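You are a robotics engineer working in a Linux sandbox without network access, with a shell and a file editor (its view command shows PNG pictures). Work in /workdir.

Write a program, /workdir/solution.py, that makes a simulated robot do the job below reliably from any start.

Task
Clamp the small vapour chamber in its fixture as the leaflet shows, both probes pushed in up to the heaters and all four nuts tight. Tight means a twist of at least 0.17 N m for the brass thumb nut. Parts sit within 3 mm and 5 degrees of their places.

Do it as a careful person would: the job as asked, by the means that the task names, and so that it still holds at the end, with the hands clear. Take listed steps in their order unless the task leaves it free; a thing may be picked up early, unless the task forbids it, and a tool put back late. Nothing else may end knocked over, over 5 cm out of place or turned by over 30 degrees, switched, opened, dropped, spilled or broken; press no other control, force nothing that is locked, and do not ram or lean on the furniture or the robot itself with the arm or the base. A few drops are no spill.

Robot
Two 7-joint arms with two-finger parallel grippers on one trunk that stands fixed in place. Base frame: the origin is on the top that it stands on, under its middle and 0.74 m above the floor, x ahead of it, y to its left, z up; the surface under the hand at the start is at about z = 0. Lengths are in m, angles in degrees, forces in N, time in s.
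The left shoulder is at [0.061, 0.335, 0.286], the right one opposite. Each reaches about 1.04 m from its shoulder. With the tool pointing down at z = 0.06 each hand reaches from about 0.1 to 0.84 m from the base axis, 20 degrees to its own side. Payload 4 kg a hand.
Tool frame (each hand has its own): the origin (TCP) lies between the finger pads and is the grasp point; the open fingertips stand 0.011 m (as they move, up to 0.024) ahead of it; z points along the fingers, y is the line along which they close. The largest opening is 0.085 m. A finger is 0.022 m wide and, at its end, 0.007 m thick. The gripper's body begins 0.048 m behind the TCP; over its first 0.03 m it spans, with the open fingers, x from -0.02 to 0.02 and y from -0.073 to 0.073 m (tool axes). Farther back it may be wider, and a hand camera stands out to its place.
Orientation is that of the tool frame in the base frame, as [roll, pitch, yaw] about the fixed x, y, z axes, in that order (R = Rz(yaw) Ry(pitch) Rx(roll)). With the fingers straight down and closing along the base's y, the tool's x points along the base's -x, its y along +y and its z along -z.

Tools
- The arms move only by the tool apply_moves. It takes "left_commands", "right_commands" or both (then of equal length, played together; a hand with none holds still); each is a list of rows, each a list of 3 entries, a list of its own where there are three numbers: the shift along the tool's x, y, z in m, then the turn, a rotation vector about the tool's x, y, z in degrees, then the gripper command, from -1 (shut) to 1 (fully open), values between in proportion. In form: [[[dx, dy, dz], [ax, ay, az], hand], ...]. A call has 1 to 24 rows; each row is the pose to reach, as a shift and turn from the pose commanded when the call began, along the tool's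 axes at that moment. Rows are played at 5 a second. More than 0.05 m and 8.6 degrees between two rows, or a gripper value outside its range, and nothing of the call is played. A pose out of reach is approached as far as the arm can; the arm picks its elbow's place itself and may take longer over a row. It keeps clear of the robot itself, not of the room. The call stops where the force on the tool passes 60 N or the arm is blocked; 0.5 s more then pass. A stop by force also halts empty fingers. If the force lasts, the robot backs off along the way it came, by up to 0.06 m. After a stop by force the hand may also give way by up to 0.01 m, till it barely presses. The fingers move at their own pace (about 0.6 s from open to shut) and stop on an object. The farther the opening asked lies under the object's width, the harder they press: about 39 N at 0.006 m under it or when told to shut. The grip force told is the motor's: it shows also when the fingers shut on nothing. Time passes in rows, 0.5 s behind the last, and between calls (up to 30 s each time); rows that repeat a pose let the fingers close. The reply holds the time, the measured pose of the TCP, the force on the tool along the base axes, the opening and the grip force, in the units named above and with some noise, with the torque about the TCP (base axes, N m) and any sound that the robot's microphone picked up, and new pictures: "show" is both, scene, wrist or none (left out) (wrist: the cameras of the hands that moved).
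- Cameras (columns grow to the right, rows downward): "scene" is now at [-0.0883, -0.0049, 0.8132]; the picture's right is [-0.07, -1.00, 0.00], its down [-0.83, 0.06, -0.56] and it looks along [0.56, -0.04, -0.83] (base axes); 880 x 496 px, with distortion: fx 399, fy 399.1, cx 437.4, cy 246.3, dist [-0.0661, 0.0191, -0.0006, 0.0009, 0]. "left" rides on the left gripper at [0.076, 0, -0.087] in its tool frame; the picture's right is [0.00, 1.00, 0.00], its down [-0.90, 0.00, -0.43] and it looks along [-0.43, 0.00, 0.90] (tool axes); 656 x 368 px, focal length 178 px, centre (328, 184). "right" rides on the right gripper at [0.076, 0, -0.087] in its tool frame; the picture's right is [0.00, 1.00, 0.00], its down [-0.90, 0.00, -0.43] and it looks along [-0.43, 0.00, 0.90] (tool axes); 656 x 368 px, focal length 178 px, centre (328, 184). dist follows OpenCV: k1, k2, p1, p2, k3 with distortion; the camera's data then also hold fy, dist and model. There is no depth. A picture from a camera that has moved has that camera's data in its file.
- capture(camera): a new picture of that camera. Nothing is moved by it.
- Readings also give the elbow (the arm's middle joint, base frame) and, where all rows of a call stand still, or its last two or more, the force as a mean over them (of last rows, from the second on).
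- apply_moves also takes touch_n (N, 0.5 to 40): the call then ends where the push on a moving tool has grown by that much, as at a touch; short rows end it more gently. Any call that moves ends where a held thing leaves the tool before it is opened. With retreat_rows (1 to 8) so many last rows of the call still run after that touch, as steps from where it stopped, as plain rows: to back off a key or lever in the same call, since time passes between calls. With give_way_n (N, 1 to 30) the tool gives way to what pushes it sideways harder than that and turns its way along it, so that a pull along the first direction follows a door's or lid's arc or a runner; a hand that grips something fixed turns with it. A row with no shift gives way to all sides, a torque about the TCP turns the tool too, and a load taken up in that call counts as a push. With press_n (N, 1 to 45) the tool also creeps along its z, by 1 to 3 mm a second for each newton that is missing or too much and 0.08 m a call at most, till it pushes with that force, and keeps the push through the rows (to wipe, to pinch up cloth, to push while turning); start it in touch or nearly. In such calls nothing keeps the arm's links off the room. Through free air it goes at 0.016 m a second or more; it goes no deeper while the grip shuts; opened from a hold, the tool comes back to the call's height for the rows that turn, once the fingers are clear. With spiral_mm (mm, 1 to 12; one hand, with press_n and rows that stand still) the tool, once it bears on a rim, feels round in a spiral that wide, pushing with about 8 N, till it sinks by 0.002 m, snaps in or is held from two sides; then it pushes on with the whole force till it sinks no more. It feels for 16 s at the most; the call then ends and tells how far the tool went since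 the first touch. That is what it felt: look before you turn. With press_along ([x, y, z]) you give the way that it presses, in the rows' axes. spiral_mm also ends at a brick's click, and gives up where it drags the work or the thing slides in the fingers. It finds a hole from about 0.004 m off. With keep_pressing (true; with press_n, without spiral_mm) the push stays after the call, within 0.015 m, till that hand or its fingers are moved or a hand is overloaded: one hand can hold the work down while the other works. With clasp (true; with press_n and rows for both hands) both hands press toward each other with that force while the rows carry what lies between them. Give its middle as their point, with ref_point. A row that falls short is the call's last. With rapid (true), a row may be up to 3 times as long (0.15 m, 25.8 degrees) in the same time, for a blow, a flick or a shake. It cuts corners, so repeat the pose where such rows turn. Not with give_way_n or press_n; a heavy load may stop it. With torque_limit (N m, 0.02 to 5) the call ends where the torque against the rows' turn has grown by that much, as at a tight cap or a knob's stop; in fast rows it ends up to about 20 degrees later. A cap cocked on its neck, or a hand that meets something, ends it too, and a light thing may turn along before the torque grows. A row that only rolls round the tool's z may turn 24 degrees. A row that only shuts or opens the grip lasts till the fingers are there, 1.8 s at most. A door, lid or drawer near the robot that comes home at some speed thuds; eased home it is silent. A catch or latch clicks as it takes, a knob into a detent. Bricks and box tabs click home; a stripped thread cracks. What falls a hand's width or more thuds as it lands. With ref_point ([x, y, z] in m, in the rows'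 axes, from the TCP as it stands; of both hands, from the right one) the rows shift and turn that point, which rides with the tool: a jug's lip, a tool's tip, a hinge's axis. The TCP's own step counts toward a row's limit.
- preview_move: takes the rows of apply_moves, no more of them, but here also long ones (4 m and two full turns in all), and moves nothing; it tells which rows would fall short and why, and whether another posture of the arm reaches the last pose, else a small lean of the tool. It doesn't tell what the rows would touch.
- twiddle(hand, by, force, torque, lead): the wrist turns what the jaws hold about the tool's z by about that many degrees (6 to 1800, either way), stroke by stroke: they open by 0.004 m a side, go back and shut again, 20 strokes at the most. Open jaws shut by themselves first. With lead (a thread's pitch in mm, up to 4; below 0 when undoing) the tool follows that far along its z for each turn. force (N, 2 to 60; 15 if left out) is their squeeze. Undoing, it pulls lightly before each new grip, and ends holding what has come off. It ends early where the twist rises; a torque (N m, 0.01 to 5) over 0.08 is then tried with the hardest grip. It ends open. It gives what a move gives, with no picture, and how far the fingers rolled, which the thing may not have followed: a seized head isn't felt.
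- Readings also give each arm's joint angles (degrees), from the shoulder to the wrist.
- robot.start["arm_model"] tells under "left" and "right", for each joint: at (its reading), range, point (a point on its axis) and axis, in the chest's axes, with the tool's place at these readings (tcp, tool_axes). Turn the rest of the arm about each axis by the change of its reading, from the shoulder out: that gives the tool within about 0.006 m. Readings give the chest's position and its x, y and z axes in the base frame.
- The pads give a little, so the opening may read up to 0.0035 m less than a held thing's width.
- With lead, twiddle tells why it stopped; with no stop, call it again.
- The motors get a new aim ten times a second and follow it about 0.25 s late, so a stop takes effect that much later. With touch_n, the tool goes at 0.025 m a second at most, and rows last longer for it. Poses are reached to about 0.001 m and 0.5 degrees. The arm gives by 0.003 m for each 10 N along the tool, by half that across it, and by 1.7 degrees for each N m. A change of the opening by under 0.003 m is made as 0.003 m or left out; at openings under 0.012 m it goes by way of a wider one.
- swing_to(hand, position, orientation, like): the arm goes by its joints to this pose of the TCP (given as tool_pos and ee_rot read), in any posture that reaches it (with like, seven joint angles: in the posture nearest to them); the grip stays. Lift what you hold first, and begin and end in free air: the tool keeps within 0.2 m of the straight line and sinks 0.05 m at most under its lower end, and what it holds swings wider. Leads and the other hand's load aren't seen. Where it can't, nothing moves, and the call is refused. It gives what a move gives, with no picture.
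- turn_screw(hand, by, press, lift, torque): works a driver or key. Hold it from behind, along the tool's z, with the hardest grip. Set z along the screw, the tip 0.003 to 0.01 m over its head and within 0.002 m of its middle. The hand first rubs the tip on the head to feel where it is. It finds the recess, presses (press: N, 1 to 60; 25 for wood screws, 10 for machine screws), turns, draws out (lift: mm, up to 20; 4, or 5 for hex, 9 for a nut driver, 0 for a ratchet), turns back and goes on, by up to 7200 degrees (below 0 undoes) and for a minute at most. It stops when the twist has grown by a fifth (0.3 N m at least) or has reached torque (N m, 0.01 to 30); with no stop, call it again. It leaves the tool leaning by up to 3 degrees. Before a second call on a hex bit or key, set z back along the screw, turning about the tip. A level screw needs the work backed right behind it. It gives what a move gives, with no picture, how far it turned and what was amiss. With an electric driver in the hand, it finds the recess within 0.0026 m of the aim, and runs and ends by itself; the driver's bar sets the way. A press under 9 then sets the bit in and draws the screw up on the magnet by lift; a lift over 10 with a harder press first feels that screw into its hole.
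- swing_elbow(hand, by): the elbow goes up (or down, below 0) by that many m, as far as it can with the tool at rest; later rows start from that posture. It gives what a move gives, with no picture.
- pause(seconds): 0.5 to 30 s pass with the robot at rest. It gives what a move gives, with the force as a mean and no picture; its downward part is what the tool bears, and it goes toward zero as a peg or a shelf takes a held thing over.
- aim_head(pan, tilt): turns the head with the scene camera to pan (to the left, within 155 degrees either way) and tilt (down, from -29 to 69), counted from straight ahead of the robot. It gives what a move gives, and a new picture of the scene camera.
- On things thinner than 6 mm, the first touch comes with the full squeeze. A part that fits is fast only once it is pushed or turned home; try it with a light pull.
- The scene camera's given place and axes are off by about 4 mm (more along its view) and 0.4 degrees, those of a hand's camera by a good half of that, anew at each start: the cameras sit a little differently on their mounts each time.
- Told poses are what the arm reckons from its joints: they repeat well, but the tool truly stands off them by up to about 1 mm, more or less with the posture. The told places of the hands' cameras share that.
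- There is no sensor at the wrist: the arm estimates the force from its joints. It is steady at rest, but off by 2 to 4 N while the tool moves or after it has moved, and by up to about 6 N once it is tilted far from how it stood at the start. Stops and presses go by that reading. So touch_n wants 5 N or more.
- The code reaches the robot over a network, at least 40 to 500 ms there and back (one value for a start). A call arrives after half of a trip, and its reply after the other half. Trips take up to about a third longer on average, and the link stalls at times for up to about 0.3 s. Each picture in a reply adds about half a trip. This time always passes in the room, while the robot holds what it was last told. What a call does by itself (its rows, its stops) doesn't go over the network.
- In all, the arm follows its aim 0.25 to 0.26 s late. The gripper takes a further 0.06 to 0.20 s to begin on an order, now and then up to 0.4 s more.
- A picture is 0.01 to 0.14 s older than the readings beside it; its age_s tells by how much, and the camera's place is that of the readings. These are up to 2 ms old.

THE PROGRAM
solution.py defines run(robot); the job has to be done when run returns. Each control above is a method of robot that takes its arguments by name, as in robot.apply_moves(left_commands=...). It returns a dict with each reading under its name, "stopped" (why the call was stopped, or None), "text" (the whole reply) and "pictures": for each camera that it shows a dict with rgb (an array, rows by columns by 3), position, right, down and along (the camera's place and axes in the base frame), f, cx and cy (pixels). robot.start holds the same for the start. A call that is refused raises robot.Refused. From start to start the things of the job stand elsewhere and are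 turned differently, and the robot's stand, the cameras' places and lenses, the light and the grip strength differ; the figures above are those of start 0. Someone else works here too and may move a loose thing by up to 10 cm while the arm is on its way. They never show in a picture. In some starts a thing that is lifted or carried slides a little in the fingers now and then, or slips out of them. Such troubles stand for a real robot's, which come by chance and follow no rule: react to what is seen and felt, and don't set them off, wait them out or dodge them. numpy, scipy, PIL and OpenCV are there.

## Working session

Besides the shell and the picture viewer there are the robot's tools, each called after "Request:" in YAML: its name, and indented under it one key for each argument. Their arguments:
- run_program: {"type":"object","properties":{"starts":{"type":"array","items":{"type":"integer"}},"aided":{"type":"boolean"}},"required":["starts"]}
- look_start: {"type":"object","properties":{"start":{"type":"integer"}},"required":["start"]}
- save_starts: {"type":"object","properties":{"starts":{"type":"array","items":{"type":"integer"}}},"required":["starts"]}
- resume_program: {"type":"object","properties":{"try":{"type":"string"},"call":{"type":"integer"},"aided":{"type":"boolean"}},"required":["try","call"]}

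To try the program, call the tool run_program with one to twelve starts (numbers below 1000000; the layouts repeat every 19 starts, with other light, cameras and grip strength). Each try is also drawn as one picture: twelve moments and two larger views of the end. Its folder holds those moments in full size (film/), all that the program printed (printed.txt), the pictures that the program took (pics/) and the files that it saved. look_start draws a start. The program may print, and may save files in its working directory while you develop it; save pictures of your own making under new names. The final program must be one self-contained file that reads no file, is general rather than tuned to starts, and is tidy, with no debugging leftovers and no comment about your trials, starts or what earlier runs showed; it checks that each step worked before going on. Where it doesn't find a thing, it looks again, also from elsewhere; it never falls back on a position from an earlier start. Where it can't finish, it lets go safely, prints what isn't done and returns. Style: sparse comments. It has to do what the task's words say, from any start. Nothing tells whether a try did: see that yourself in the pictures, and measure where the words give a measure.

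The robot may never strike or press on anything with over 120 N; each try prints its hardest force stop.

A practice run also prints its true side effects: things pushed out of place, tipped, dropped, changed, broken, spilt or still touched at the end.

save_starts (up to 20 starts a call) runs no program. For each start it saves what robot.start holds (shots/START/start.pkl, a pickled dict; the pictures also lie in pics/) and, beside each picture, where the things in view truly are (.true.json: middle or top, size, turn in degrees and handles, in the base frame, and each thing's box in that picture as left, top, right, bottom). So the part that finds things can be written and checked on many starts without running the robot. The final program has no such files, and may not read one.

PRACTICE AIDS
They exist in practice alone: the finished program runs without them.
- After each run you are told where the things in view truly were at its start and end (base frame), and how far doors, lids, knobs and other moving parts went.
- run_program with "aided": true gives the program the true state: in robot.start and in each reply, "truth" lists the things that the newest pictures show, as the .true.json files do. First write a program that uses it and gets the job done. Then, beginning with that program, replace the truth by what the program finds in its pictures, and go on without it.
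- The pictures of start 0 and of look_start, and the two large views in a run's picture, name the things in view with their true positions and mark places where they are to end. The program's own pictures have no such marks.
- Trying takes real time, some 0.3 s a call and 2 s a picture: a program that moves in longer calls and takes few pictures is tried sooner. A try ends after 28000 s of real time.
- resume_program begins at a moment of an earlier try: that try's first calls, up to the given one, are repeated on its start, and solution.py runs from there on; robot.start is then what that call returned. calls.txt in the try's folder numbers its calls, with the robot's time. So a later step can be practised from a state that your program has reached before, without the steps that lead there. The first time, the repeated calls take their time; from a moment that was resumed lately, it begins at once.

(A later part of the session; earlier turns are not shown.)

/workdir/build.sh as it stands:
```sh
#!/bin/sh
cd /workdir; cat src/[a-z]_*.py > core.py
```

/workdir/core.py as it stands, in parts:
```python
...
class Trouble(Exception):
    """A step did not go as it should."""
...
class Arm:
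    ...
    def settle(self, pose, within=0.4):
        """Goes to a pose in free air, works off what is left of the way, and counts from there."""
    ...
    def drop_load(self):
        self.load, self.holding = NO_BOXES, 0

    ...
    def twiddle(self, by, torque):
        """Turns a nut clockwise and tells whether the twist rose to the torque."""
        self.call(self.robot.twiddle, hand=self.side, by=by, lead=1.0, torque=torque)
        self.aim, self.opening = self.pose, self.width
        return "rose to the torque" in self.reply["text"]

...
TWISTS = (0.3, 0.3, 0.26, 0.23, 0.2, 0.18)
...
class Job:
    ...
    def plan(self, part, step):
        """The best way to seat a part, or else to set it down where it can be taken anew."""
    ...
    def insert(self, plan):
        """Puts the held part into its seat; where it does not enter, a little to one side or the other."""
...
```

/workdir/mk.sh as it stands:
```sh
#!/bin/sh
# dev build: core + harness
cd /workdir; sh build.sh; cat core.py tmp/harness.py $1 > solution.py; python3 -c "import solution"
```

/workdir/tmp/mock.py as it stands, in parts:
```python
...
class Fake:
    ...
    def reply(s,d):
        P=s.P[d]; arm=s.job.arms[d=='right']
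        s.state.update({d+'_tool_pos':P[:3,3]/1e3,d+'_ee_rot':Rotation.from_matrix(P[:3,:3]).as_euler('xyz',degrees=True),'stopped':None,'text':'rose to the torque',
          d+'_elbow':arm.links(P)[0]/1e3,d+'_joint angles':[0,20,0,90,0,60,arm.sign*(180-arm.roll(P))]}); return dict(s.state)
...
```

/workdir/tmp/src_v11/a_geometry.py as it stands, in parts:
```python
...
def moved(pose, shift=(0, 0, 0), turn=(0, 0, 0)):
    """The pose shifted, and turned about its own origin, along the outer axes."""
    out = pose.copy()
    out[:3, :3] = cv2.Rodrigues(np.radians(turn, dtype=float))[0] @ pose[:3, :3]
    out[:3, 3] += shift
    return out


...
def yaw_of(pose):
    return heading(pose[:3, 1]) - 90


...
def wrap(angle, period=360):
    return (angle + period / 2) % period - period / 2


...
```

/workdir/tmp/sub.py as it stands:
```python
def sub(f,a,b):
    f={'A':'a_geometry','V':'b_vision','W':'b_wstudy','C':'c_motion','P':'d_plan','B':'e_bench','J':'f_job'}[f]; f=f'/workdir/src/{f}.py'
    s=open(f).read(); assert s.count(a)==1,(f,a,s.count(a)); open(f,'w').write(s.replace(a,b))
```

```bash
cd /workdir && python3 - <<'EOF'
import sys; sys.path.insert(0,'/workdir/tmp')
from sub import sub
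sub('J','''        arm = plan.arm
        arm.drop_load()
        thread = (arm.pose @ plan.held - plan.place)[2, 3]
        turns = [(900, TWISTS[0])] * round(thread / 2) + [(360, twist) for twist in TWISTS]
        if not any(arm.twiddle(by, twist) for by, twist in turns):
            raise Trouble(f"the {plan.step.name} does not get tight")
''','''        arm, seat = plan.arm, plan.place @ inv(plan.held)
        arm.drop_load()
        thread = (arm.pose - seat)[2, 3]
        for by, twist in [(900, TWISTS[0])] * round(thread / 2) + [(360, twist) for twist in TWISTS]:
            if arm.twiddle(by, twist):
                return
            if arm.width < plan.grasp.width:
                break
            thread = max(0, thread - arm.reply["fingers rolled"] * PITCH / 360)
            arm.settle(moved(seat, thread * Z, wrap(yaw_of(arm.pose) - yaw_of(seat)) * Z), 0.7)
        raise Trouble(f"the {plan.step.name} does not get tight")
''')
sub('C','lead=1.0, torque=torque','lead=PITCH, torque=torque')
EOF
cat src/a_geometry.py
```

```text
"""Builds the vapour chamber test stack in the order of its leaflet.

Lengths are in mm, angles in degrees, poses are 4x4 matrices in the base frame.
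"""
import collections
import contextlib
import copy
import functools
import itertools

import cv2
import numpy as np
from numpy.linalg import inv, norm
from scipy import ndimage
from scipy.spatial import ConvexHull
from scipy.spatial.transform import Rotation

# ---------------------------------------------------------------- geometry

X, Y, Z = np.eye(3)
CORNERS = np.array(list(itertools.product((-1.0, 1.0), repeat=3)))


def frame(x=0.0, y=0.0, z=0.0, yaw=0.0, pitch=0.0, roll=0.0):
    pose = np.eye(4)
    pose[:3, :3] = Rotation.from_euler("xyz", [roll, pitch, yaw], degrees=True).as_matrix()
    pose[:3, 3] = x, y, z
    return pose


def moved(pose, shift=(0, 0, 0), turn=(0, 0, 0)):
    """The pose shifted, and turned about its own origin, along the outer axes."""
    out = pose.copy()
    out[:3, :3] = cv2.Rodrigues(np.radians(turn, dtype=float))[0] @ pose[:3, :3]
    out[:3, 3] += shift
    return out


def at_height(pose, z):
    return moved(pose, Z * (z - pose[2, 3]))


def apply(pose, points):
    return np.asarray(points, float) @ pose[:3, :3].T + pose[:3, 3]


def turn_between(a, b):
    return Rotation.from_matrix(b[:3, :3] @ a[:3, :3].T).as_rotvec(degrees=True)


def distance(a, b):
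    return norm(a[:2, 3] - b[:2, 3])


def heading(vector):
    return np.degrees(np.arctan2(vector[1], vector[0]))


def yaw_of(pose):
    return heading(pose[:3, 1]) - 90


def tilt_of(pose):
    return np.degrees(np.arccos(min(1.0, abs(pose[2, 2]))))


def wrap(angle, period=360):
    return (angle + period / 2) % period - period / 2


def box(x, y, z):
    """A box from its ranges, as the matrix that maps the cube of side 2 onto it."""
    ranges = np.array([x, y, z], float)
    out = np.diag([*np.abs(ranges[:, 1] - ranges[:, 0]) / 2, 1])
    out[:3, 3] = ranges.mean(1)
    return out


def beam(a, b, width, depth):
    """A box from point a to point b; its width lies as nearly along x as it can."""
    along = np.subtract(b, a) / 2
    third = np.cross(along, X + 1e-6 * Y)
    third /= norm(third)
    out = np.eye(4)
    out[:3, :3] = np.c_[np.cross(third, along) / norm(along) * width / 2, along, third * depth / 2]
    out[:3, 3] = a + along
    return out


def corners(boxes):
    return np.einsum("nij,kj->nki", boxes[:, :3, :3], CORNERS) + boxes[:, None, :3, 3]


def gap(first, second):
    """A lower bound on the distance between two sets of boxes, by separating axes."""
    ends = [b[:, :3, :3].transpose(0, 2, 1) for b in (first, second)]
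    offsets = first[:, None, :3, 3] - second[None, :, :3, 3]
    spans = [np.abs(e).sum(1) for e in ends]
    rough = (np.abs(offsets) - spans[0][:, None] - spans[1][None]).max(2)
    i, j = np.nonzero(rough < 30)
    if not len(i):
        return 30.0
    a, b = ends[0][i], ends[1][j]
    axes = np.concatenate([a, b, np.cross(a[:, :, None], b[:, None]).reshape(-1, 9, 3) + 1e-6], 1)
    axes /= norm(axes, axis=2, keepdims=True)
    reach = np.abs(axes @ np.concatenate([a, b], 1).transpose(0, 2, 1)).sum(2)
    return min(30.0, (np.abs(axes @ offsets[i, j][:, :, None])[..., 0] - reach).max(1).min())


def hidden(points, eye, boxes):
    """Which of the points have a box between them and the eye."""
    if not len(boxes):
        return np.zeros(len(points), bool)
    back = inv(boxes)
    start = (back[:, :3, :3] @ eye + back[:, :3, 3])[:, :, None]
    way = back[:, :3, :3] @ (points - eye).T + 1e-9
    one, two = (-1 - start) / way, (1 - start) / way
    enter, leave = np.minimum(one, two).max(1), np.maximum(one, two).min(1)
    return ((enter < leave) & (enter < 1) & (enter > 0)).any(0)


# ---------------------------------------------------------------- models

def outline(x, y, cut=0.0):
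    return np.array([(sx * (x - a), sy * (y - b))
                     for sx, sy in ((1, 1), (-1, 1), (-1, -1), (1, -1))
                     for a, b in (((0, cut), (cut, 0))[::sx * sy] if cut else ((0, 0),))])


def circle(radius, sides=24):
    angles = np.arange(sides) * 2 * np.pi / sides
    return radius * np.c_[np.cos(angles), np.sin(angles)]


def level(points, z):
    return np.c_[points, np.full(len(points), z)]


def prism(points, low, high):
    return np.r_[level(points, low), level(points, high)]


def bevelled(x, y, z, bevel):
    return np.concatenate([CORNERS * (np.array([x, y, z]) - bevel + bevel * a) for a in (X, Y, Z)])


def hull_edges(body):
    """The edges of a convex body, each with the normals of its two faces."""
    hull = ConvexHull(body)
    normals = hull.equations[:, :3]
    return [(*body[np.delete(vertices, k)], normals[face], normals[other], 0)
            for face, (vertices, others) in enumerate(zip(hull.simplices, hull.neighbors))
            for k, other in enumerate(others) if other > face and normals[face] @ normals[other] < 0.9999]


class Shape:
    """Convex bodies, further lines that show on them, and boxes for the room that they take."""

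    def __init__(self, bodies, boxes, lines=(), screens=(), step=1.3):
        self.body = np.concatenate(bodies) if bodies else np.zeros((1, 3))
        self.half = np.abs(self.body).max(0)
        self.boxes, self.screens = (np.array(b).reshape(-1, 4, 4) for b in (boxes, screens))
        segments = [edge for body in bodies for edge in hull_edges(body)]
        for points, normal in lines:
            pairs = zip(points, np.roll(points, -1, 0)) if len(points) > 2 else [np.array(points, float)]
            segments += [(a, b, normal, 0 * normal, 1) for a, b in pairs]
        rows = []
        for a, b, first, second, drawn in segments:
            count = max(1, round(norm(b - a) / step))
            rows += [np.r_[a + (b - a) * (k + 0.5) / count, (b - a) / count, first, second, drawn]
                     for k in range(count)]
        self.points, self.steps, self.first, self.second, drawn = np.split(np.array(rows), [3, 6, 9, 12], 1)
        self.drawn = drawn[:, 0] > 0

    def edges(self, eye):
        """Points on the edges that show from the eye, and the short steps along them."""
        sight = eye - self.points
        first, second = (sight * self.first).sum(1), (sight * self.second).sum(1)
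        shown = np.where(self.drawn, first > 0.25 * norm(sight, axis=1), first * second < 0)
        shown &= ~hidden(self.points, eye, self.screens)
        return self.points[shown], self.steps[shown]


def rims(radii, z):
    return [(level(circle(radius, 24 if radius > 4 else 12), z), np.sign(z) * Z) for radius in radii]


STUDS = [(-28, 62), (28, -62), (28, 62), (-28, -62)]
PINS = [(-28, 33), (-28, -33), (28, 33), (28, -33), (-11, 43), (-11, -43)]
POCKETS = [20, -20]
PLATE_TOP, PIN_TOP, SHOULDER_TOP, STUD_TOP = 12, 47.5, 45, 88
PROBE_TIP = 65
FINS = box((-40, 40), (-25, 25), (4, 28))
SIDES = [frame(yaw=a) for a in (0, 90, 180, 270)]

# Each part has its origin in the middle of its body, x along it and z up.
# A heater is a copper cube on a white base, a nut a knurled head on a hub.
SHAPES = {
    "cradle": Shape([prism(outline(40, 25), -9, 9)], [box((-40, 40), (-25, 25), (-9, 9))],
                    [(level(outline(10.25, 10.25) + (x, 0), 9), Z) for x in POCKETS]),
    "heater": Shape([bevelled(10, 10, 11.5, 1)], [box((-10, 10), (-10, 10), (-11.5, 11.5))],
                    [(level(outline(9.5, 9.5), 11), Z)]
                    + [(apply(side, [(10, -9, -8.5), (10, 9, -8.5)]), side[:3, 0]) for side in SIDES]),
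    "probe": Shape([bevelled(15, 8, 8, 1.7)], [box((-15, 15), (-8, 8), (-8, 8)), box((15, PROBE_TIP), (-2, 2), (-2, 2))],
                   [(np.array([(23, y, 0), (PROBE_TIP - 1, y, 0)]), Z) for y in (1.2, -1.2)],
                   [box((-15, 15), (-6, 6), (-6, 6))]),
    "chamber": Shape([prism(outline(40, 25, 5), -1, 1)], [box((-40, 40), (-25, 25), (-2.25, 2.25)), box((40, 54), (10, 14), (-2, 2))],
                     [(level(outline(11.5, 3.7) - (0, 16), 2.2), Z)]
                     + [(np.array([(41, y, 0), (53, y, 0)]), up) for y in (10.5, 13.5) for up in (Z, -Z)]),
    "sink": Shape([prism(outline(75, 40), -4, 4)], [box((-75, 75), (-40, 40), (-4, 4)), FINS], screens=[FINS]),
    "sleeve": Shape([prism(circle(8), -13, 13)], [box((-8, 8), (-8, 8), (-13, 13))], rims((8, 3.5), 13) + rims((8, 3.5), -13)),
    "nut": Shape([np.r_[prism(circle(12.4), -3.5, 7.3), level(circle(11.3), 8.5)], prism(circle(7), -8.5, -3.5)],
                 [box((-12.4, 12.4), (-12.4, 12.4), (-3.5, 8.5)), box((-7, 7), (-7, 7), (-8.5, -3.5))],
                 rims((11.6, 3.2), 8.5) + rims((7, 3.2), -8.5) + rims((12.2,), -3.55),
                 [frame(yaw=a) @ box((-11.3, 11.3), (-4.6, 4.6), (-3.4, 7.3)) for a in (0, 45, 90, 135)]
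                 + [frame(yaw=a) @ box((-4.8, 4.8), (-4.8, 4.8), (-8.3, 0)) for a in (0, 45)]),
}
NEEDED = {"cradle": 1, "heater": 2, "probe": 2, "chamber": 1, "sink": 1, "sleeve": 4, "nut": 4}
SYMMETRY = {"cradle": 180, "heater": 90, "probe": 360, "chamber": 360, "sink": 180, "sleeve": 0, "nut": 0}

# The rolls at which a part can rest on a level surface.
STANCES = {"cradle": (0, 90, 180), "heater": (0, 90, 180), "probe": (0,), "chamber": (0, 180), "sink": (0, 180),
           "sleeve": (0, 90), "nut": (0, 42, 90, 180)}


@functools.cache
def symmetries(kind):
    rolls = {"probe": (0, 90, 180, 270), "sleeve": (0, 180)}.get(kind, (0,))
    return np.array([frame(roll=b) @ frame(yaw=a) for a in range(0, 360, SYMMETRY[kind] or 15) for b in rolls])


def twins(kind, pose):
    """The poses in which a part looks the same. Those of a round part that lies over are counted from the level."""
    spin = heading(pose[2, :2]) if not SYMMETRY[kind] and tilt_of(pose) > 5 else 0
    return pose @ frame(yaw=spin) @ symmetries(kind)


def nearest_twin(kind, pose, other):
    return max(twins(kind, pose), key=lambda twin: (twin[:3, :3] * other[:3, :3]).sum())


def righted(kind, pose):
    """The twin pose that is most nearly upright."""
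    return max(twins(kind, pose), key=lambda twin: twin[2, 2])


def rest_height(kind, pose):
    """How high the middle of a part that is turned like this lies over what bears it."""
    points = corners(SHAPES[kind].boxes).reshape(-1, 3) if SYMMETRY[kind] else SHAPES[kind].body
    return -(points @ pose[2, :3]).min()


def nearest_up(kind, pose):
    """Which way the side of a part points that would be up in the nearest of its stances."""
    ups = np.concatenate([twins(kind, pose)[:, :3, :3] @ frame(roll=roll)[2, :3] for roll in STANCES[kind]])
    return ups[ups[:, 2].argmax()]


def resting(kind, pose):
    return nearest_up(kind, pose)[2] > 0.999


# The fixture has its origin on the bench amid the studs, x toward its back.
POSTS = ([(spot, 6.5, PLATE_TOP, SHOULDER_TOP) for spot in STUDS] + [(spot, 2.6, SHOULDER_TOP, STUD_TOP) for spot in STUDS]
         + [(spot, 2.5, PLATE_TOP, PIN_TOP) for spot in PINS])


def post_boxes(scale):
    return [box((x - scale * r, x + scale * r), (y - scale * r, y + scale * r), z) for (x, y), r, *z in POSTS]


PLATE = Shape([prism(outline(73.65, 88.65) - (23, 0), PLATE_TOP - 0.01, PLATE_TOP)]
              + [prism(circle(r, 16) + spot, low, high) for spot, r, low, high in POSTS],
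              [box((-98, 52), (-90, 90), (0, PLATE_TOP)), box((-35, -11), (-114, 114), (0, 5))] + post_boxes(1),
              screens=post_boxes(0.65), step=2.5)

# The chamber's rest is bolted down to the left of the fixture.
REST_TOP = 14
REST = frame(10, 200) @ np.array([box((-12, 12), (-57, 57), (0, 2)), box((-15, 15), (-35, 35), (0, 3))]
                                 + [box((-15, 15), (s * 26, s * 31), (0, REST_TOP)) for s in (1, -1)]
                                 + [box((-4, 4), (s * 42, s * 50), (0, 4.5)) for s in (1, -1)])

# The bench ends this far to either side of the fixture, and other things may stand next to it and behind it.
BENCH_EDGE = 600
BESIDE = np.array([box((-600, 900), (s * BENCH_EDGE, s * 1200), (0, 210)) for s in (1, -1)] + [box((385, 900), (-230, 230), (0, 268))])

# The leaflet has its origin in the middle of its foot, x toward its back.
SHEET = np.array([(0, -210, 3), (0, 210, 3), (188, 210, 263), (188, -210, 263)], float)
LEAFLET = Shape([np.r_[SHEET, SHEET + (1, 0, -1)]],
                [frame(yaw=90) @ beam((0, -5, 0), (0, -193, 260), 420, 12), box((110, 600), (-210, 210), (0, 140)),
                 box((185, 600), (-240, 240), (0, 190))], step=8)
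```

```bash
cd /workdir && cat src/d_plan.py src/e_bench.py
```

```text
# ---------------------------------------------------------------- planning

# How a part is held to be fitted: the hand's yaw on it, where the fingertips go, and the width between them.
GRIPS = {
    "cradle": [(0, (0, 0, -4), 50), (90, (0, 0, -4), 80)],
    "heater": [(0, (x, 0, 4.5), 20) for x in (0, 2.5, -2.5)],
    "probe": [(180, (0, 0, -5), 16), (0, (0, 0, -5), 16)],
    "chamber": [(0, (0, 0, -1.8), 50), (180, (0, 0, -1.8), 50), (90, (0, -5.5, -1.8), 80), (-90, (0, -5.5, -1.8), 80)],
    "sink": [(0, (0, 0, 10), 50), (90, (0, 0, 10), 80)],
    "sleeve": [(0, (0, 0, 0), 16)],
    "nut": [(0, (0, 0, -3), 25)],
}
STAND_OFF = 48
LIFT = 10
STEEPEST = 64


class Grasp:
    """A way to hold a part: offset is the tool's pose in the part's frame."""

    def __init__(self, kind, yaw, spot, width, pitch=0.0, roll=0.0):
        self.width, self.cost = width, 0.0
        self.opening = min(WIDEST, width + 10)
        self.release = min(WIDEST, width + 5)
        low = spot[2] - 11 * abs(np.sin(np.radians(pitch)))
        bottom = {"chamber": -1.8, "sink": 7}.get(kind, 2 - SHAPES[kind].half[2])
        lift = max(0, bottom - low) * (abs(pitch) < STEEPEST and not roll)
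        self.offset = frame(roll=roll) @ backed(tool(*(spot + lift * Z), yaw, pitch), tips(width))


def fine_grasps(kind):
    return [Grasp(kind, *grip, pitch) for pitch in ((0,) if kind == "nut" else (0, 12, -12)) for grip in GRIPS[kind]]


@functools.cache
def rough_grasps(kind):
    """All the ways to hold a part well enough to put it somewhere else."""
    shape, grasps = SHAPES[kind], {}
    sides = {(yaw, spot[1], width, 0) for yaw, spot, width in GRIPS[kind]}
    sides |= {(yaw, 0, 25, 0) for yaw in (20, -20) if kind == "heater"}
    sides |= {(0, 0, 2 * shape.half[2], 90)} if kind in ("heater", "sleeve", "nut") else set()
    for (yaw, y, width, roll), pitch in itertools.product(sorted(sides), [*range(-180, 180, 15), 8, -8]):
        flats = FINS if kind == "sink" else shape.boxes[0]
        if not SYMMETRY[kind]:
            flats = np.diag([5, 5, shape.half[2], 1]) if roll else flats @ np.diag([0.2, 0.2, 1, 1])
        pad = lattice(1, 0.1, 11 * X, 15 * Z) + (tips(width) - 15) * Z
        axes = tool(0, 0, 0, yaw, pitch)[:3, :3]
        for back, aside in itertools.product((-6, 0, 4, 8, 16, 28), (0, 0.4, -0.4)):
            spot = flats[:3, 3] + y * Y + axes @ (aside * shape.half[:2].min(), 0, -back)
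            grasp = Grasp(kind, yaw, spot, width, pitch, roll)
            touch = apply(grasp.offset, pad)
            touch = touch[(np.abs(apply(inv(flats), touch)) < 1).all(1)]
            if len(touch) >= 8 and gap(grasp.offset @ hand(grasp.opening), shape.boxes) > 1:
                grasp.cost = 100 / (len(touch) + 6) + norm(touch.mean(0) - flats[:3, 3]) / 8 + 4 * (yaw % 90 > 0)
                grasps[grasp.offset.round().tobytes()] = grasp
    return list(grasps.values())


def slant(poses):
    """How far tools lean from pointing straight down; infinite beyond what will do over a bench."""
    angle = np.degrees(np.arccos(np.clip(-poses[..., 2, 2], -1, 1)))
    return np.where(angle < STEEPEST, angle, np.inf)


def turnings(part, stance):
    """The ways to take a part so that it can be put down in that stance, as (least cost, grasp, twin pose), the best first."""
    picks, puts = twins(part.kind, part.pose), twins(part.kind, stance)
    ways = [(grasp.cost + (lean + slant(puts @ grasp.offset).min()) / 8, grasp, pick)
            for grasp in rough_grasps(part.kind) for pick, lean in zip(picks, slant(picks @ grasp.offset)) if lean < np.inf]
    return sorted((way for way in ways if way[0] < np.inf), key=lambda way: way[0])


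def clearance(arm, pose, opening, room, load=NO_BOXES):
    """The room left around the hand and its load; none if the arm's links come near anything."""
    boxes = pose @ hand(opening)
    heights = corners(boxes)[..., 2]
    if heights.min() < -0.8 or gap(arm.limbs(pose), room) < 8:
        return -1.0
    return min(gap(np.r_[boxes, pose @ load], np.r_[room, TRUNK, arm.column]), heights[4:].min())


def strain(arm, pose, opening, room):
    """The cost of working at a pose and coming there along the tool; infinite where that is not possible."""
    if slant(pose) == np.inf or arm.slack(pose) < 0:
        return np.inf
    slack, free = min(arm.slack(pose), arm.slack(backed(pose, STAND_OFF))), np.inf
    for by, up in ((0, 0), (0.5, 0), (1, 0), (1, 120)):
        free = min(free, clearance(arm, moved(backed(pose, by * STAND_OFF), up * Z), opening, room))
        if slack < 0 or free < 0.3:
            return np.inf
    setbacks = sum(2 + 6 * (norm(turn_between(pose, p)) < 25) for p in arm.shunned if distance(pose, p) < 60)
    return (slant(pose) / 8 + 12 / (free + 1) + 60 / (slack + 10) + max(0.0, abs(arm.roll(pose) - 180) - 130) / 20
            + max(0.0, -arm.sign * pose[1, 3] / 100) + (30 - gap(arm.limbs(pose), room)) / 5 + setbacks)


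def options(arm, kind, pose, grasp, opening, room):
    """The feasible ways to have a part at that pose in that grasp, as (cost, twin pose)."""
    costs = [(strain(arm, twin @ grasp.offset, opening, room), twin) for twin in twins(kind, pose)]
    return [c for c in costs if c[0] < np.inf]


def strokes(arm, part, room, pull):
    """Ways to draw a part into the open with the shut fingertips on top of it, best along the pull, as (cost, start, end)."""
    body = part.boxes[:1]
    top = body[0, :3, 3] + Z / np.abs(inv(body[0])[:3, 2]).max()
    walls = np.r_[room[corners(room)[..., 2].max(1) > part.spot[2]], TRUNK, arm.column]
    for pitch, yaw in itertools.product((0, 20, -20, 38, -38), range(0, 360, 30)):
        start = tool(*top, yaw, pitch) @ frame(-10 * np.sign(pitch), 0, -tips(0))
        cost = strain(arm, start, 0, room)
        for way in level(circle(1, 12), 0) if cost < np.inf else ():
            for far in range(6, 56, 6):
                end, free = moved(start, far * way), gap(frame(*far * way) @ body, walls)
                if free < min(0, gap(body, walls)) - 1.5 or min(clearance(arm, end, 0, room), arm.slack(end) + 10) < 0.3:
                    break
                gain = min(free, 20) + far * (way @ pull - 0.05)
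                yield cost / 3 - gain + 8 * sum(distance(end, p) < 20 for p in arm.shunned), start, end


def vantages(arm, spot, height, sight, room):
    """Tool poses from which the hand's camera has a spot in that line of sight, the easiest first."""
    poses = []
    for pitch, yaw in itertools.product((0, 20, -20, 40), range(0, 360, 20)):
        pose = tool(0, 0, 0, yaw, pitch)
        line = pose[:3, :3] @ (*sight, 1)
        pose[:3, 3] = spot + line * height / line[2] - pose[:3, :3] @ CAMERA[:3, 3]
        if arm.slack(pose) > 0 and clearance(arm, pose, WIDEST, room) > 18:
            cost = abs(pitch) / 5 + 60 / (arm.slack(pose) + 10) + abs(arm.roll(pose) - 180) / 100
            poses.append((cost + abs(wrap(yaw - yaw_of(arm.aim))) / 80, pose))
    return [pose for _, pose in sorted(poses, key=lambda p: p[0])]


def track(arm, start, stops, goal, step):
    """Poses from start to goal by way of the stops; the tool has done its turning before the last stretch."""
    points = np.array([start[:2, 3], *stops, goal[:2, 3]])
    marks = np.r_[0, np.cumsum(norm(np.diff(points, axis=0), axis=1) + 0.01)]
    turned, spin = max(marks[-1] - 110, 0.3 * marks[-1]), arm.spin(start, goal)
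    poses, share = [start], 0.0
    for mark in np.union1d(marks[1:], turned):
        before, share = share, min(1.0, mark / turned)
        pose = blend(start, goal, share, spin)
        pose[:2, 3] = [np.interp(mark, marks, p) for p in points.T]
        pose[2, 3] = np.interp(mark, marks[[0, -1]], (start[2, 3], goal[2, 3]))
        poses += between(poses[-1], pose, step, (share - before) * spin)
    return poses


def flight(arm, start, stops, goal, opening, load, room):
    """A track raised just enough to clear everything, and its cost.

    A load is kept low and over bare mat, where a fall does least harm.
    """
    step, margin, floor = (22, 10, LIFT) if len(load) else (40, 18, 45)
    poses = track(arm, start, stops, goal, step)
    least = min(0, arm.slack(start), arm.slack(goal)) - 5
    ends = [(max(clearance(arm, moved(end, up * Z), opening, room, load) for up in (0, 20, 40)), end) for end in (start, goal)]
    body = np.r_[hand(opening), load]
    heights, lowest = [], []
    for pose in poses:
        lowest.append(pose[2, 3] + floor - corners(pose @ body)[..., 2].min())
        z = lowest[-1] if len(load) else max(lowest[-1], pose[2, 3])
        while z > lowest[-1] + 25 and arm.slack(at_height(pose, z + 25)) < least:
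            z -= 25
        needed = min([margin] + [free - 1 + 0.1 * distance(pose, end) for free, end in ends])
        while (free := clearance(arm, at_height(pose, z), opening, room, load)) < needed:
            z += max(3, needed - free, (z - lowest[-1]) / 8)
            if z > SAFE_HEIGHT + 60:
                return np.inf, None
        if arm.slack(at_height(pose, z)) < least:
            return np.inf, None
        heights.append(z)
    count = np.arange(len(poses))
    heights = (heights - step * np.maximum(0, np.abs(count - count[:, None]) - 1) * 1.5).max(1)
    poses = [start] + [at_height(p, z) for p, z in zip(poses, heights)] + [goal]
    if min(arm.slack(p) for p in poses) < least:
        return np.inf, None
    over = [len(load) and gap(moved(p, (low - z - floor + 2) * Z) @ load, room) < 8 for p, z, low in zip(poses[1:], heights, lowest)]
    lengths = norm(np.diff([p[:3, 3] for p in poses], axis=0), axis=1)
    risks = 1 + (heights - lowest) / 20 + 4 * np.array(over)
    rows = [p for a, b in zip(poses, poses[1:]) if not np.allclose(a, b, atol=0.01) for p in between(a, b, step + 8)]
    return lengths @ np.r_[risks, risks[-1]], rows + [goal]


def routes(arm, start, goal, opening, load, room):
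    """Ways through free air from start to goal, the best first."""
    a, b = start[:2, 3], goal[:2, 3]
    gates = list(b + circle(150, 8))
    vias = list((a + b) / 2 + circle(60 + 0.25 * norm(b - a), 8))
    vias += [p for p in arm.shoulder[:2] + circle(430, 12) if p[0] > arm.shoulder[0] + 100]
    choices = [(p,) for p in gates + vias] + list(itertools.product(vias, gates))
    choices = [()] + sorted(choices, key=lambda stops: norm(np.diff([a, *stops, b], axis=0), axis=1).sum() + 60 * len(stops))
    batch = 24 if len(load) else 1
    for first in range(0, 72, batch):
        found = [flight(arm, start, stops, goal, opening, load, room) for stops in choices[first:first + batch]]
        yield from (rows for cost, rows in sorted(found, key=lambda f: f[0]) if rows)


# ---------------------------------------------------------------- the bench

class Step:
    """A part's seat in the fixture, how far it goes in from which side, and how much of that is thread."""

    def __init__(self, name, kind, seat, depth, way=Z, thread=0.0):
        self.name, self.kind, self.seat, self.depth, self.way, self.thread = name, kind, seat, depth, way, thread


STEPS = ([Step("cradle", "cradle", frame(0, 0, 21, 90), 35.5)]
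         + [Step(f"heater {n}", "heater", frame(0, y, 29.5), 12) for n, y in enumerate(POCKETS, 1)]
         + [Step(f"probe {n}", "probe", frame(-74, y, 20.3), 16, -X) for n, y in enumerate(POCKETS, 1)]
         + [Step("chamber", "chamber", frame(0, 0, 43.25, -90), 6.5), Step("heat sink", "sink", frame(0, 0, 49, 90), 43)]
         + [Step(f"sleeve {n}", "sleeve", frame(x, y, 66), 35) for n, (x, y) in enumerate(STUDS, 1)]
         + [Step(f"nut {n}", "nut", frame(x, y, 87.5), 9, thread=6.5) for n, (x, y) in enumerate(STUDS, 1)])
RIDING = frame(z=2.7, pitch=-10)
COVERS = {"heater": "chamber", "probe": None, "chamber": "sink", "sleeve": "nut"}


class Bench:
    """What is known of the bench: the fixture, the leaflet, the loose parts and the steps that are done."""

    def __init__(self, fixture, leaflet, columns):
        self.fixture, self.leaflet, self.columns = fixture, leaflet, columns
        self.loose, self.done, self.duds = [], [], []
        self.cells = apply(fixture, lattice(480, 10))
        self.bare = np.zeros(len(self.cells), bool)

    def open_steps(self, kind=None):
        return [step for step in STEPS if step not in self.done and kind in (None, step.kind)]

    def exposed(self):
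        """The steps that a mishap could undo: their parts show, with nothing on top."""
        kinds = {step.kind for step in self.done}
        return [step for step in self.done[::-1] if step.kind in COVERS and COVERS[step.kind] not in kinds]

    def seat(self, step):
        return self.fixture @ step.seat

    def way(self, step):
        return self.fixture[:3, :3] @ step.way

    def fitted(self, steps):
        return np.concatenate([NO_BOXES] + [self.seat(step) @ SHAPES[step.kind].boxes for step in steps])

    def room(self, without=None):
        parts = [p for kind in NEEDED for n, p in enumerate(self.candidates(kind))
                 if p is not without and (p.sure or p.score > 0.25 and n < len(self.open_steps(kind)))]
        return np.concatenate([self.fixture @ np.r_[PLATE.boxes, REST, BESIDE], self.fitted(self.done),
                               self.leaflet @ LEAFLET.boxes] + [p.boxes for p in parts])

    def on_fixture(self, spots, margin=0.0):
        x, y, _ = np.moveaxis(np.abs(apply(inv(self.fixture @ frame(-23)), spots)), -1, 0)
        return (x < 75 + margin) & (y < 90 + margin) | (x < 14) & (y < 116)

    def on_bench(self, spots):
        """Whether spots lie on the bench, before the leaflet and clear of the robot."""
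        x, y, _ = np.moveaxis(apply(inv(self.leaflet), spots), -1, 0)
        behind = (x > 210) | (x > 20) & (abs(y) < 205)
        x, y, _ = np.moveaxis(apply(inv(self.fixture), spots), -1, 0)
        apart = norm(spots[..., None, :2] - self.columns, axis=-1).min(-1)
        return ~behind & (x > -440) & (abs(y) < BENCH_EDGE - 15) & (apart > 62)

    def open_mat(self, spot):
        return self.on_bench(spot) and not self.on_fixture(spot)

    def ground(self, spots):
        """How high the things reach that a part at these spots may lie on."""
        return np.select([self.on_fixture(spots, 20), self.on_bench(spots)], [STUD_TOP, 20], -np.inf)

    def note(self, view):
        """Brings the list of loose parts up to date with a picture, and tells which of them it shows."""
        known = view.cover(np.r_[view.screens, self.fixture @ PLATE.boxes[:2], self.fixture @ REST[:1]]) > 0
        view = view.behind(self.fixture @ PLATE.boxes[:1], self.fitted(self.done), self.leaflet @ LEAFLET.boxes[:1])
        self.bare |= view.sees(self.cells) & view.has("mat", self.cells)
        found = [seen_again(p, view) for p in self.loose
                 if view.sees(p.spot[None])[0] and view.pixel(p.spot) < CLOSE and not self.on_fixture(p.spot, 15)]
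        for kind in NEEDED:
            for spot, yaw in proposals(view, kind, known & (COLOUR[kind] in ("pale", "black"))) if self.open_steps(kind) else ():
                if self.open_mat(spot) and view.pixel(spot) < 3.5 and view.sees(spot[None] * (1, 1, 2))[0]:
                    found.append(recognise(kind, spot, yaw, view))
        found = sifted(p for p in found if p.studied or p.kind == "chamber" or gap(p.boxes[:1], self.fixture @ REST) > -1)
        self.loose = [old for old in self.loose if not old.gone(view)
                      and not any(old.overlaps(new) and new.merit + 0.1 > old.merit for new in found)]
        self.loose += [new for new in found if not any(new.overlaps(old) for old in self.loose)]
        return found

    def add(self, part):
        self.forget(part)
        self.loose.append(part)

    def forget(self, part):
        self.loose = [p for p in self.loose if not p.overlaps(part) or p.kind != part.kind and p.sure]

    def trust(self, part):
        return part.merit - 0.3 * sum(kind == part.kind and norm(spot - part.spot) < 30 for kind, spot in self.duds)

    def candidates(self, kind):
        """The loose parts of a kind, the surest first."""
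        return sorted((p for p in self.loose if p.kind == kind), key=lambda p: -self.trust(p))

    def strays(self):
        """The parts that lie astray on the fixture, the topmost first."""
        parts = [p for p in self.loose if p.studied and self.on_fixture(p.spot, 15) and self.trust(p) > 0]
        return sorted(parts, key=lambda p: -p.spot[2])

    def standing_out(self, part, step):
        """How far a part that has entered a seat still stands out of it; None if it has not entered.

        Deep in its seat a part cannot lie askew, so there more is put down to the pictures.
        """
        seat, way = self.seat(step), self.way(step)
        offset = part.spot - seat[:3, 3]
        out = offset @ way
        turn = norm(turn_between(nearest_twin(part.kind, part.pose, seat), seat))
        askew = max(turn / (7 if SYMMETRY[part.kind] else 12), norm(offset - out * way) / 2.5, -out / 3)
        deep = out < step.depth - 20 or self.pins_cradle(part)
        return out if part.kind == step.kind and out < step.depth + 1 and askew < 1 + deep else None

    def pins_cradle(self, part):
        """Whether a part is a probe with its needle inside the cradle, which would come along if it were lifted."""
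        x, y, z = apply(inv(self.fixture) @ part.pose, PROBE_TIP * X)
        return part.kind == "probe" and STEPS[0] in self.done and abs(x) < 21 and abs(y) < 30 and 13 < z < 27

    def study(self, kind, spot, views):
        """The part of this kind that the views show near a spot, apart from the things that are known."""
        parts = [p for other in NEEDED for p in self.candidates(other)[:len(self.open_steps(other)) - (other == kind)]
                 if p.sure and (other != kind or p.on_mat and norm(p.spot - spot) > 15)]
        things = [(p.boxes, p.kind) for p in parts] + [(self.fitted([step]), step.kind) for step in self.done]
        things = [(boxes, "shiny" if other in (*SHINY, kind) else COLOUR[other]) for boxes, other in things]
        things += [(self.fixture @ PLATE.boxes[:2], "pale"), (self.fixture @ np.r_[PLATE.screens, REST], "shiny"),
                   (self.leaflet @ LEAFLET.boxes[:1], "shiny"), (TRUNK, "shiny")]
        boxes, looks = np.concatenate([boxes for boxes, _ in things]), [look for boxes, look in things for _ in boxes]
        blots = [blot(kind, view, boxes, looks) for view in views]
        screens = self.fitted(self.done), self.fixture @ np.r_[PLATE.boxes[:1], PLATE.screens], self.leaflet @ LEAFLET.boxes[:1]
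        views = [view.behind(*screens) for view in views]
        seats = [moved(self.seat(step), out * self.way(step)) @ (RIDING if self.rides(step, views) else np.eye(4))
                 for step in self.open_steps(kind) for out in np.arange(0, step.depth, 2.5)]
        return study(kind, spot, views, blots, seats * int(self.on_fixture(spot, 60)),
                     np.r_[boxes, self.fixture[None] @ box((-900, 900), (-900, 900), (-50, 0))], self.ground)

    def rides(self, step, views):
        """Whether the needle of a probe shows on top of the cradle, where it should run inside."""
        strip = apply(self.seat(step), lattice(1, 0.25, 3 * X, 2.5 * Y) + (53.5, 0, 10.5))
        bare = [(view.has("red", strip) | view.has("copper", strip)).mean() for view in views if view.sees(strip).all()]
        return step.kind == "probe" and max(bare, default=1) < 0.8

    def sits(self, step, views):
        """Whether pictures show the part in its seat; None if they cannot tell."""
        seat, shape = self.seat(step), SHAPES[step.kind]
        later = self.fitted(s for s in self.done if STEPS.index(s) > STEPS.index(step))
        views = [view.behind(later, *(part.boxes for part in self.strays())) for view in views]
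        views = [view for view in views if view.sees(upper_face(step.kind, seat)).mean() > 0.6]
        if not views:
            return None
        poses = [fit(shape, moved(seat, out * self.way(step)), views, (1.5, 1.5, 1.5 * (len(views) > 1), 0, 0, 1.5), 2)
                 for out in ((0, 3, 6, 9) if step.kind == "probe" and len(views) > 1 else (0,))]
        pose = max(poses, key=lambda p: sum(support(shape, p, view) for view in views))
        out = (pose - seat)[:3, 3] @ self.way(step)
        edges = max(support(shape, pose, view) for view in views)
        colour = np.mean([coloured(step.kind, pose, view) for view in views])
        cradle = np.mean([view.has("red", upper_face(step.kind, pose)).mean() for view in views]) > 0.7
        return bool(edges > {"heater": 0.12, "sleeve": 0.45}.get(step.kind, 0.3) and colour > 0.55 and norm((pose - seat)[:3, 3]) < 3.8
                    and not (step.kind == "heater" and cradle or step.kind == "probe" and out > 2.6 or self.rides(step, views)))

    def free_spots(self, part):
        """Spots of mat where there may be room for a part, those on its way to the fixture first."""
        room, size = self.room(part), part.shape.half[:2].min() + 28
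        spots = [apply(self.fixture, s) for s in lattice(360, 30) - 23 * X if -200 < s[0] < 100]
        for spot in sorted(spots, key=lambda s: norm(s - part.spot) + 1.3 * norm(s - self.fixture[:3, 3])):
            if self.open_mat(spot) and gap(frame(*spot)[None] @ box((-size, size), (-size, size), (0, 30)), room) > 5:
                yield spot

    def has_room(self, part, place):
        """Whether a part in that place would lie apart from other things, on what has been seen to be bare mat."""
        under = norm((self.cells - place[:3, 3])[:, :2], axis=1) < norm(part.shape.half[:2]) + 15
        return self.bare[under].mean() > 0.9 and gap(place @ part.shape.boxes, self.room(part)) > 18
```

```bash
cd /workdir && python3 - <<'EOF'
import sys; sys.path.insert(0,'/workdir/tmp')
from sub import sub
sub('A','''PROBE_TIP = 65
''','''PROBE_TIP = 65
PITCH = 1.0
''')
EOF
sh mk.sh && python3 -m pyflakes core.py; rm -rf tmp/src_v12; cp -r src tmp/src_v12; for n in 2 9; do OMP_NUM_THREADS=1 timeout 500 python3 tmp/mock.py $n 2>&1 | tail -3 & done; wait
```

```text
layout 2 15
   audit views 3
   robot 520 cpu 29
   sink [ 833. -114.] right cost 11.8 tilt 30.0 30.0 w 80 to [695.  42.   4.] rows 15
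   audit views 3
   robot 629 cpu 35
python3.13: No module named pyflakes
```

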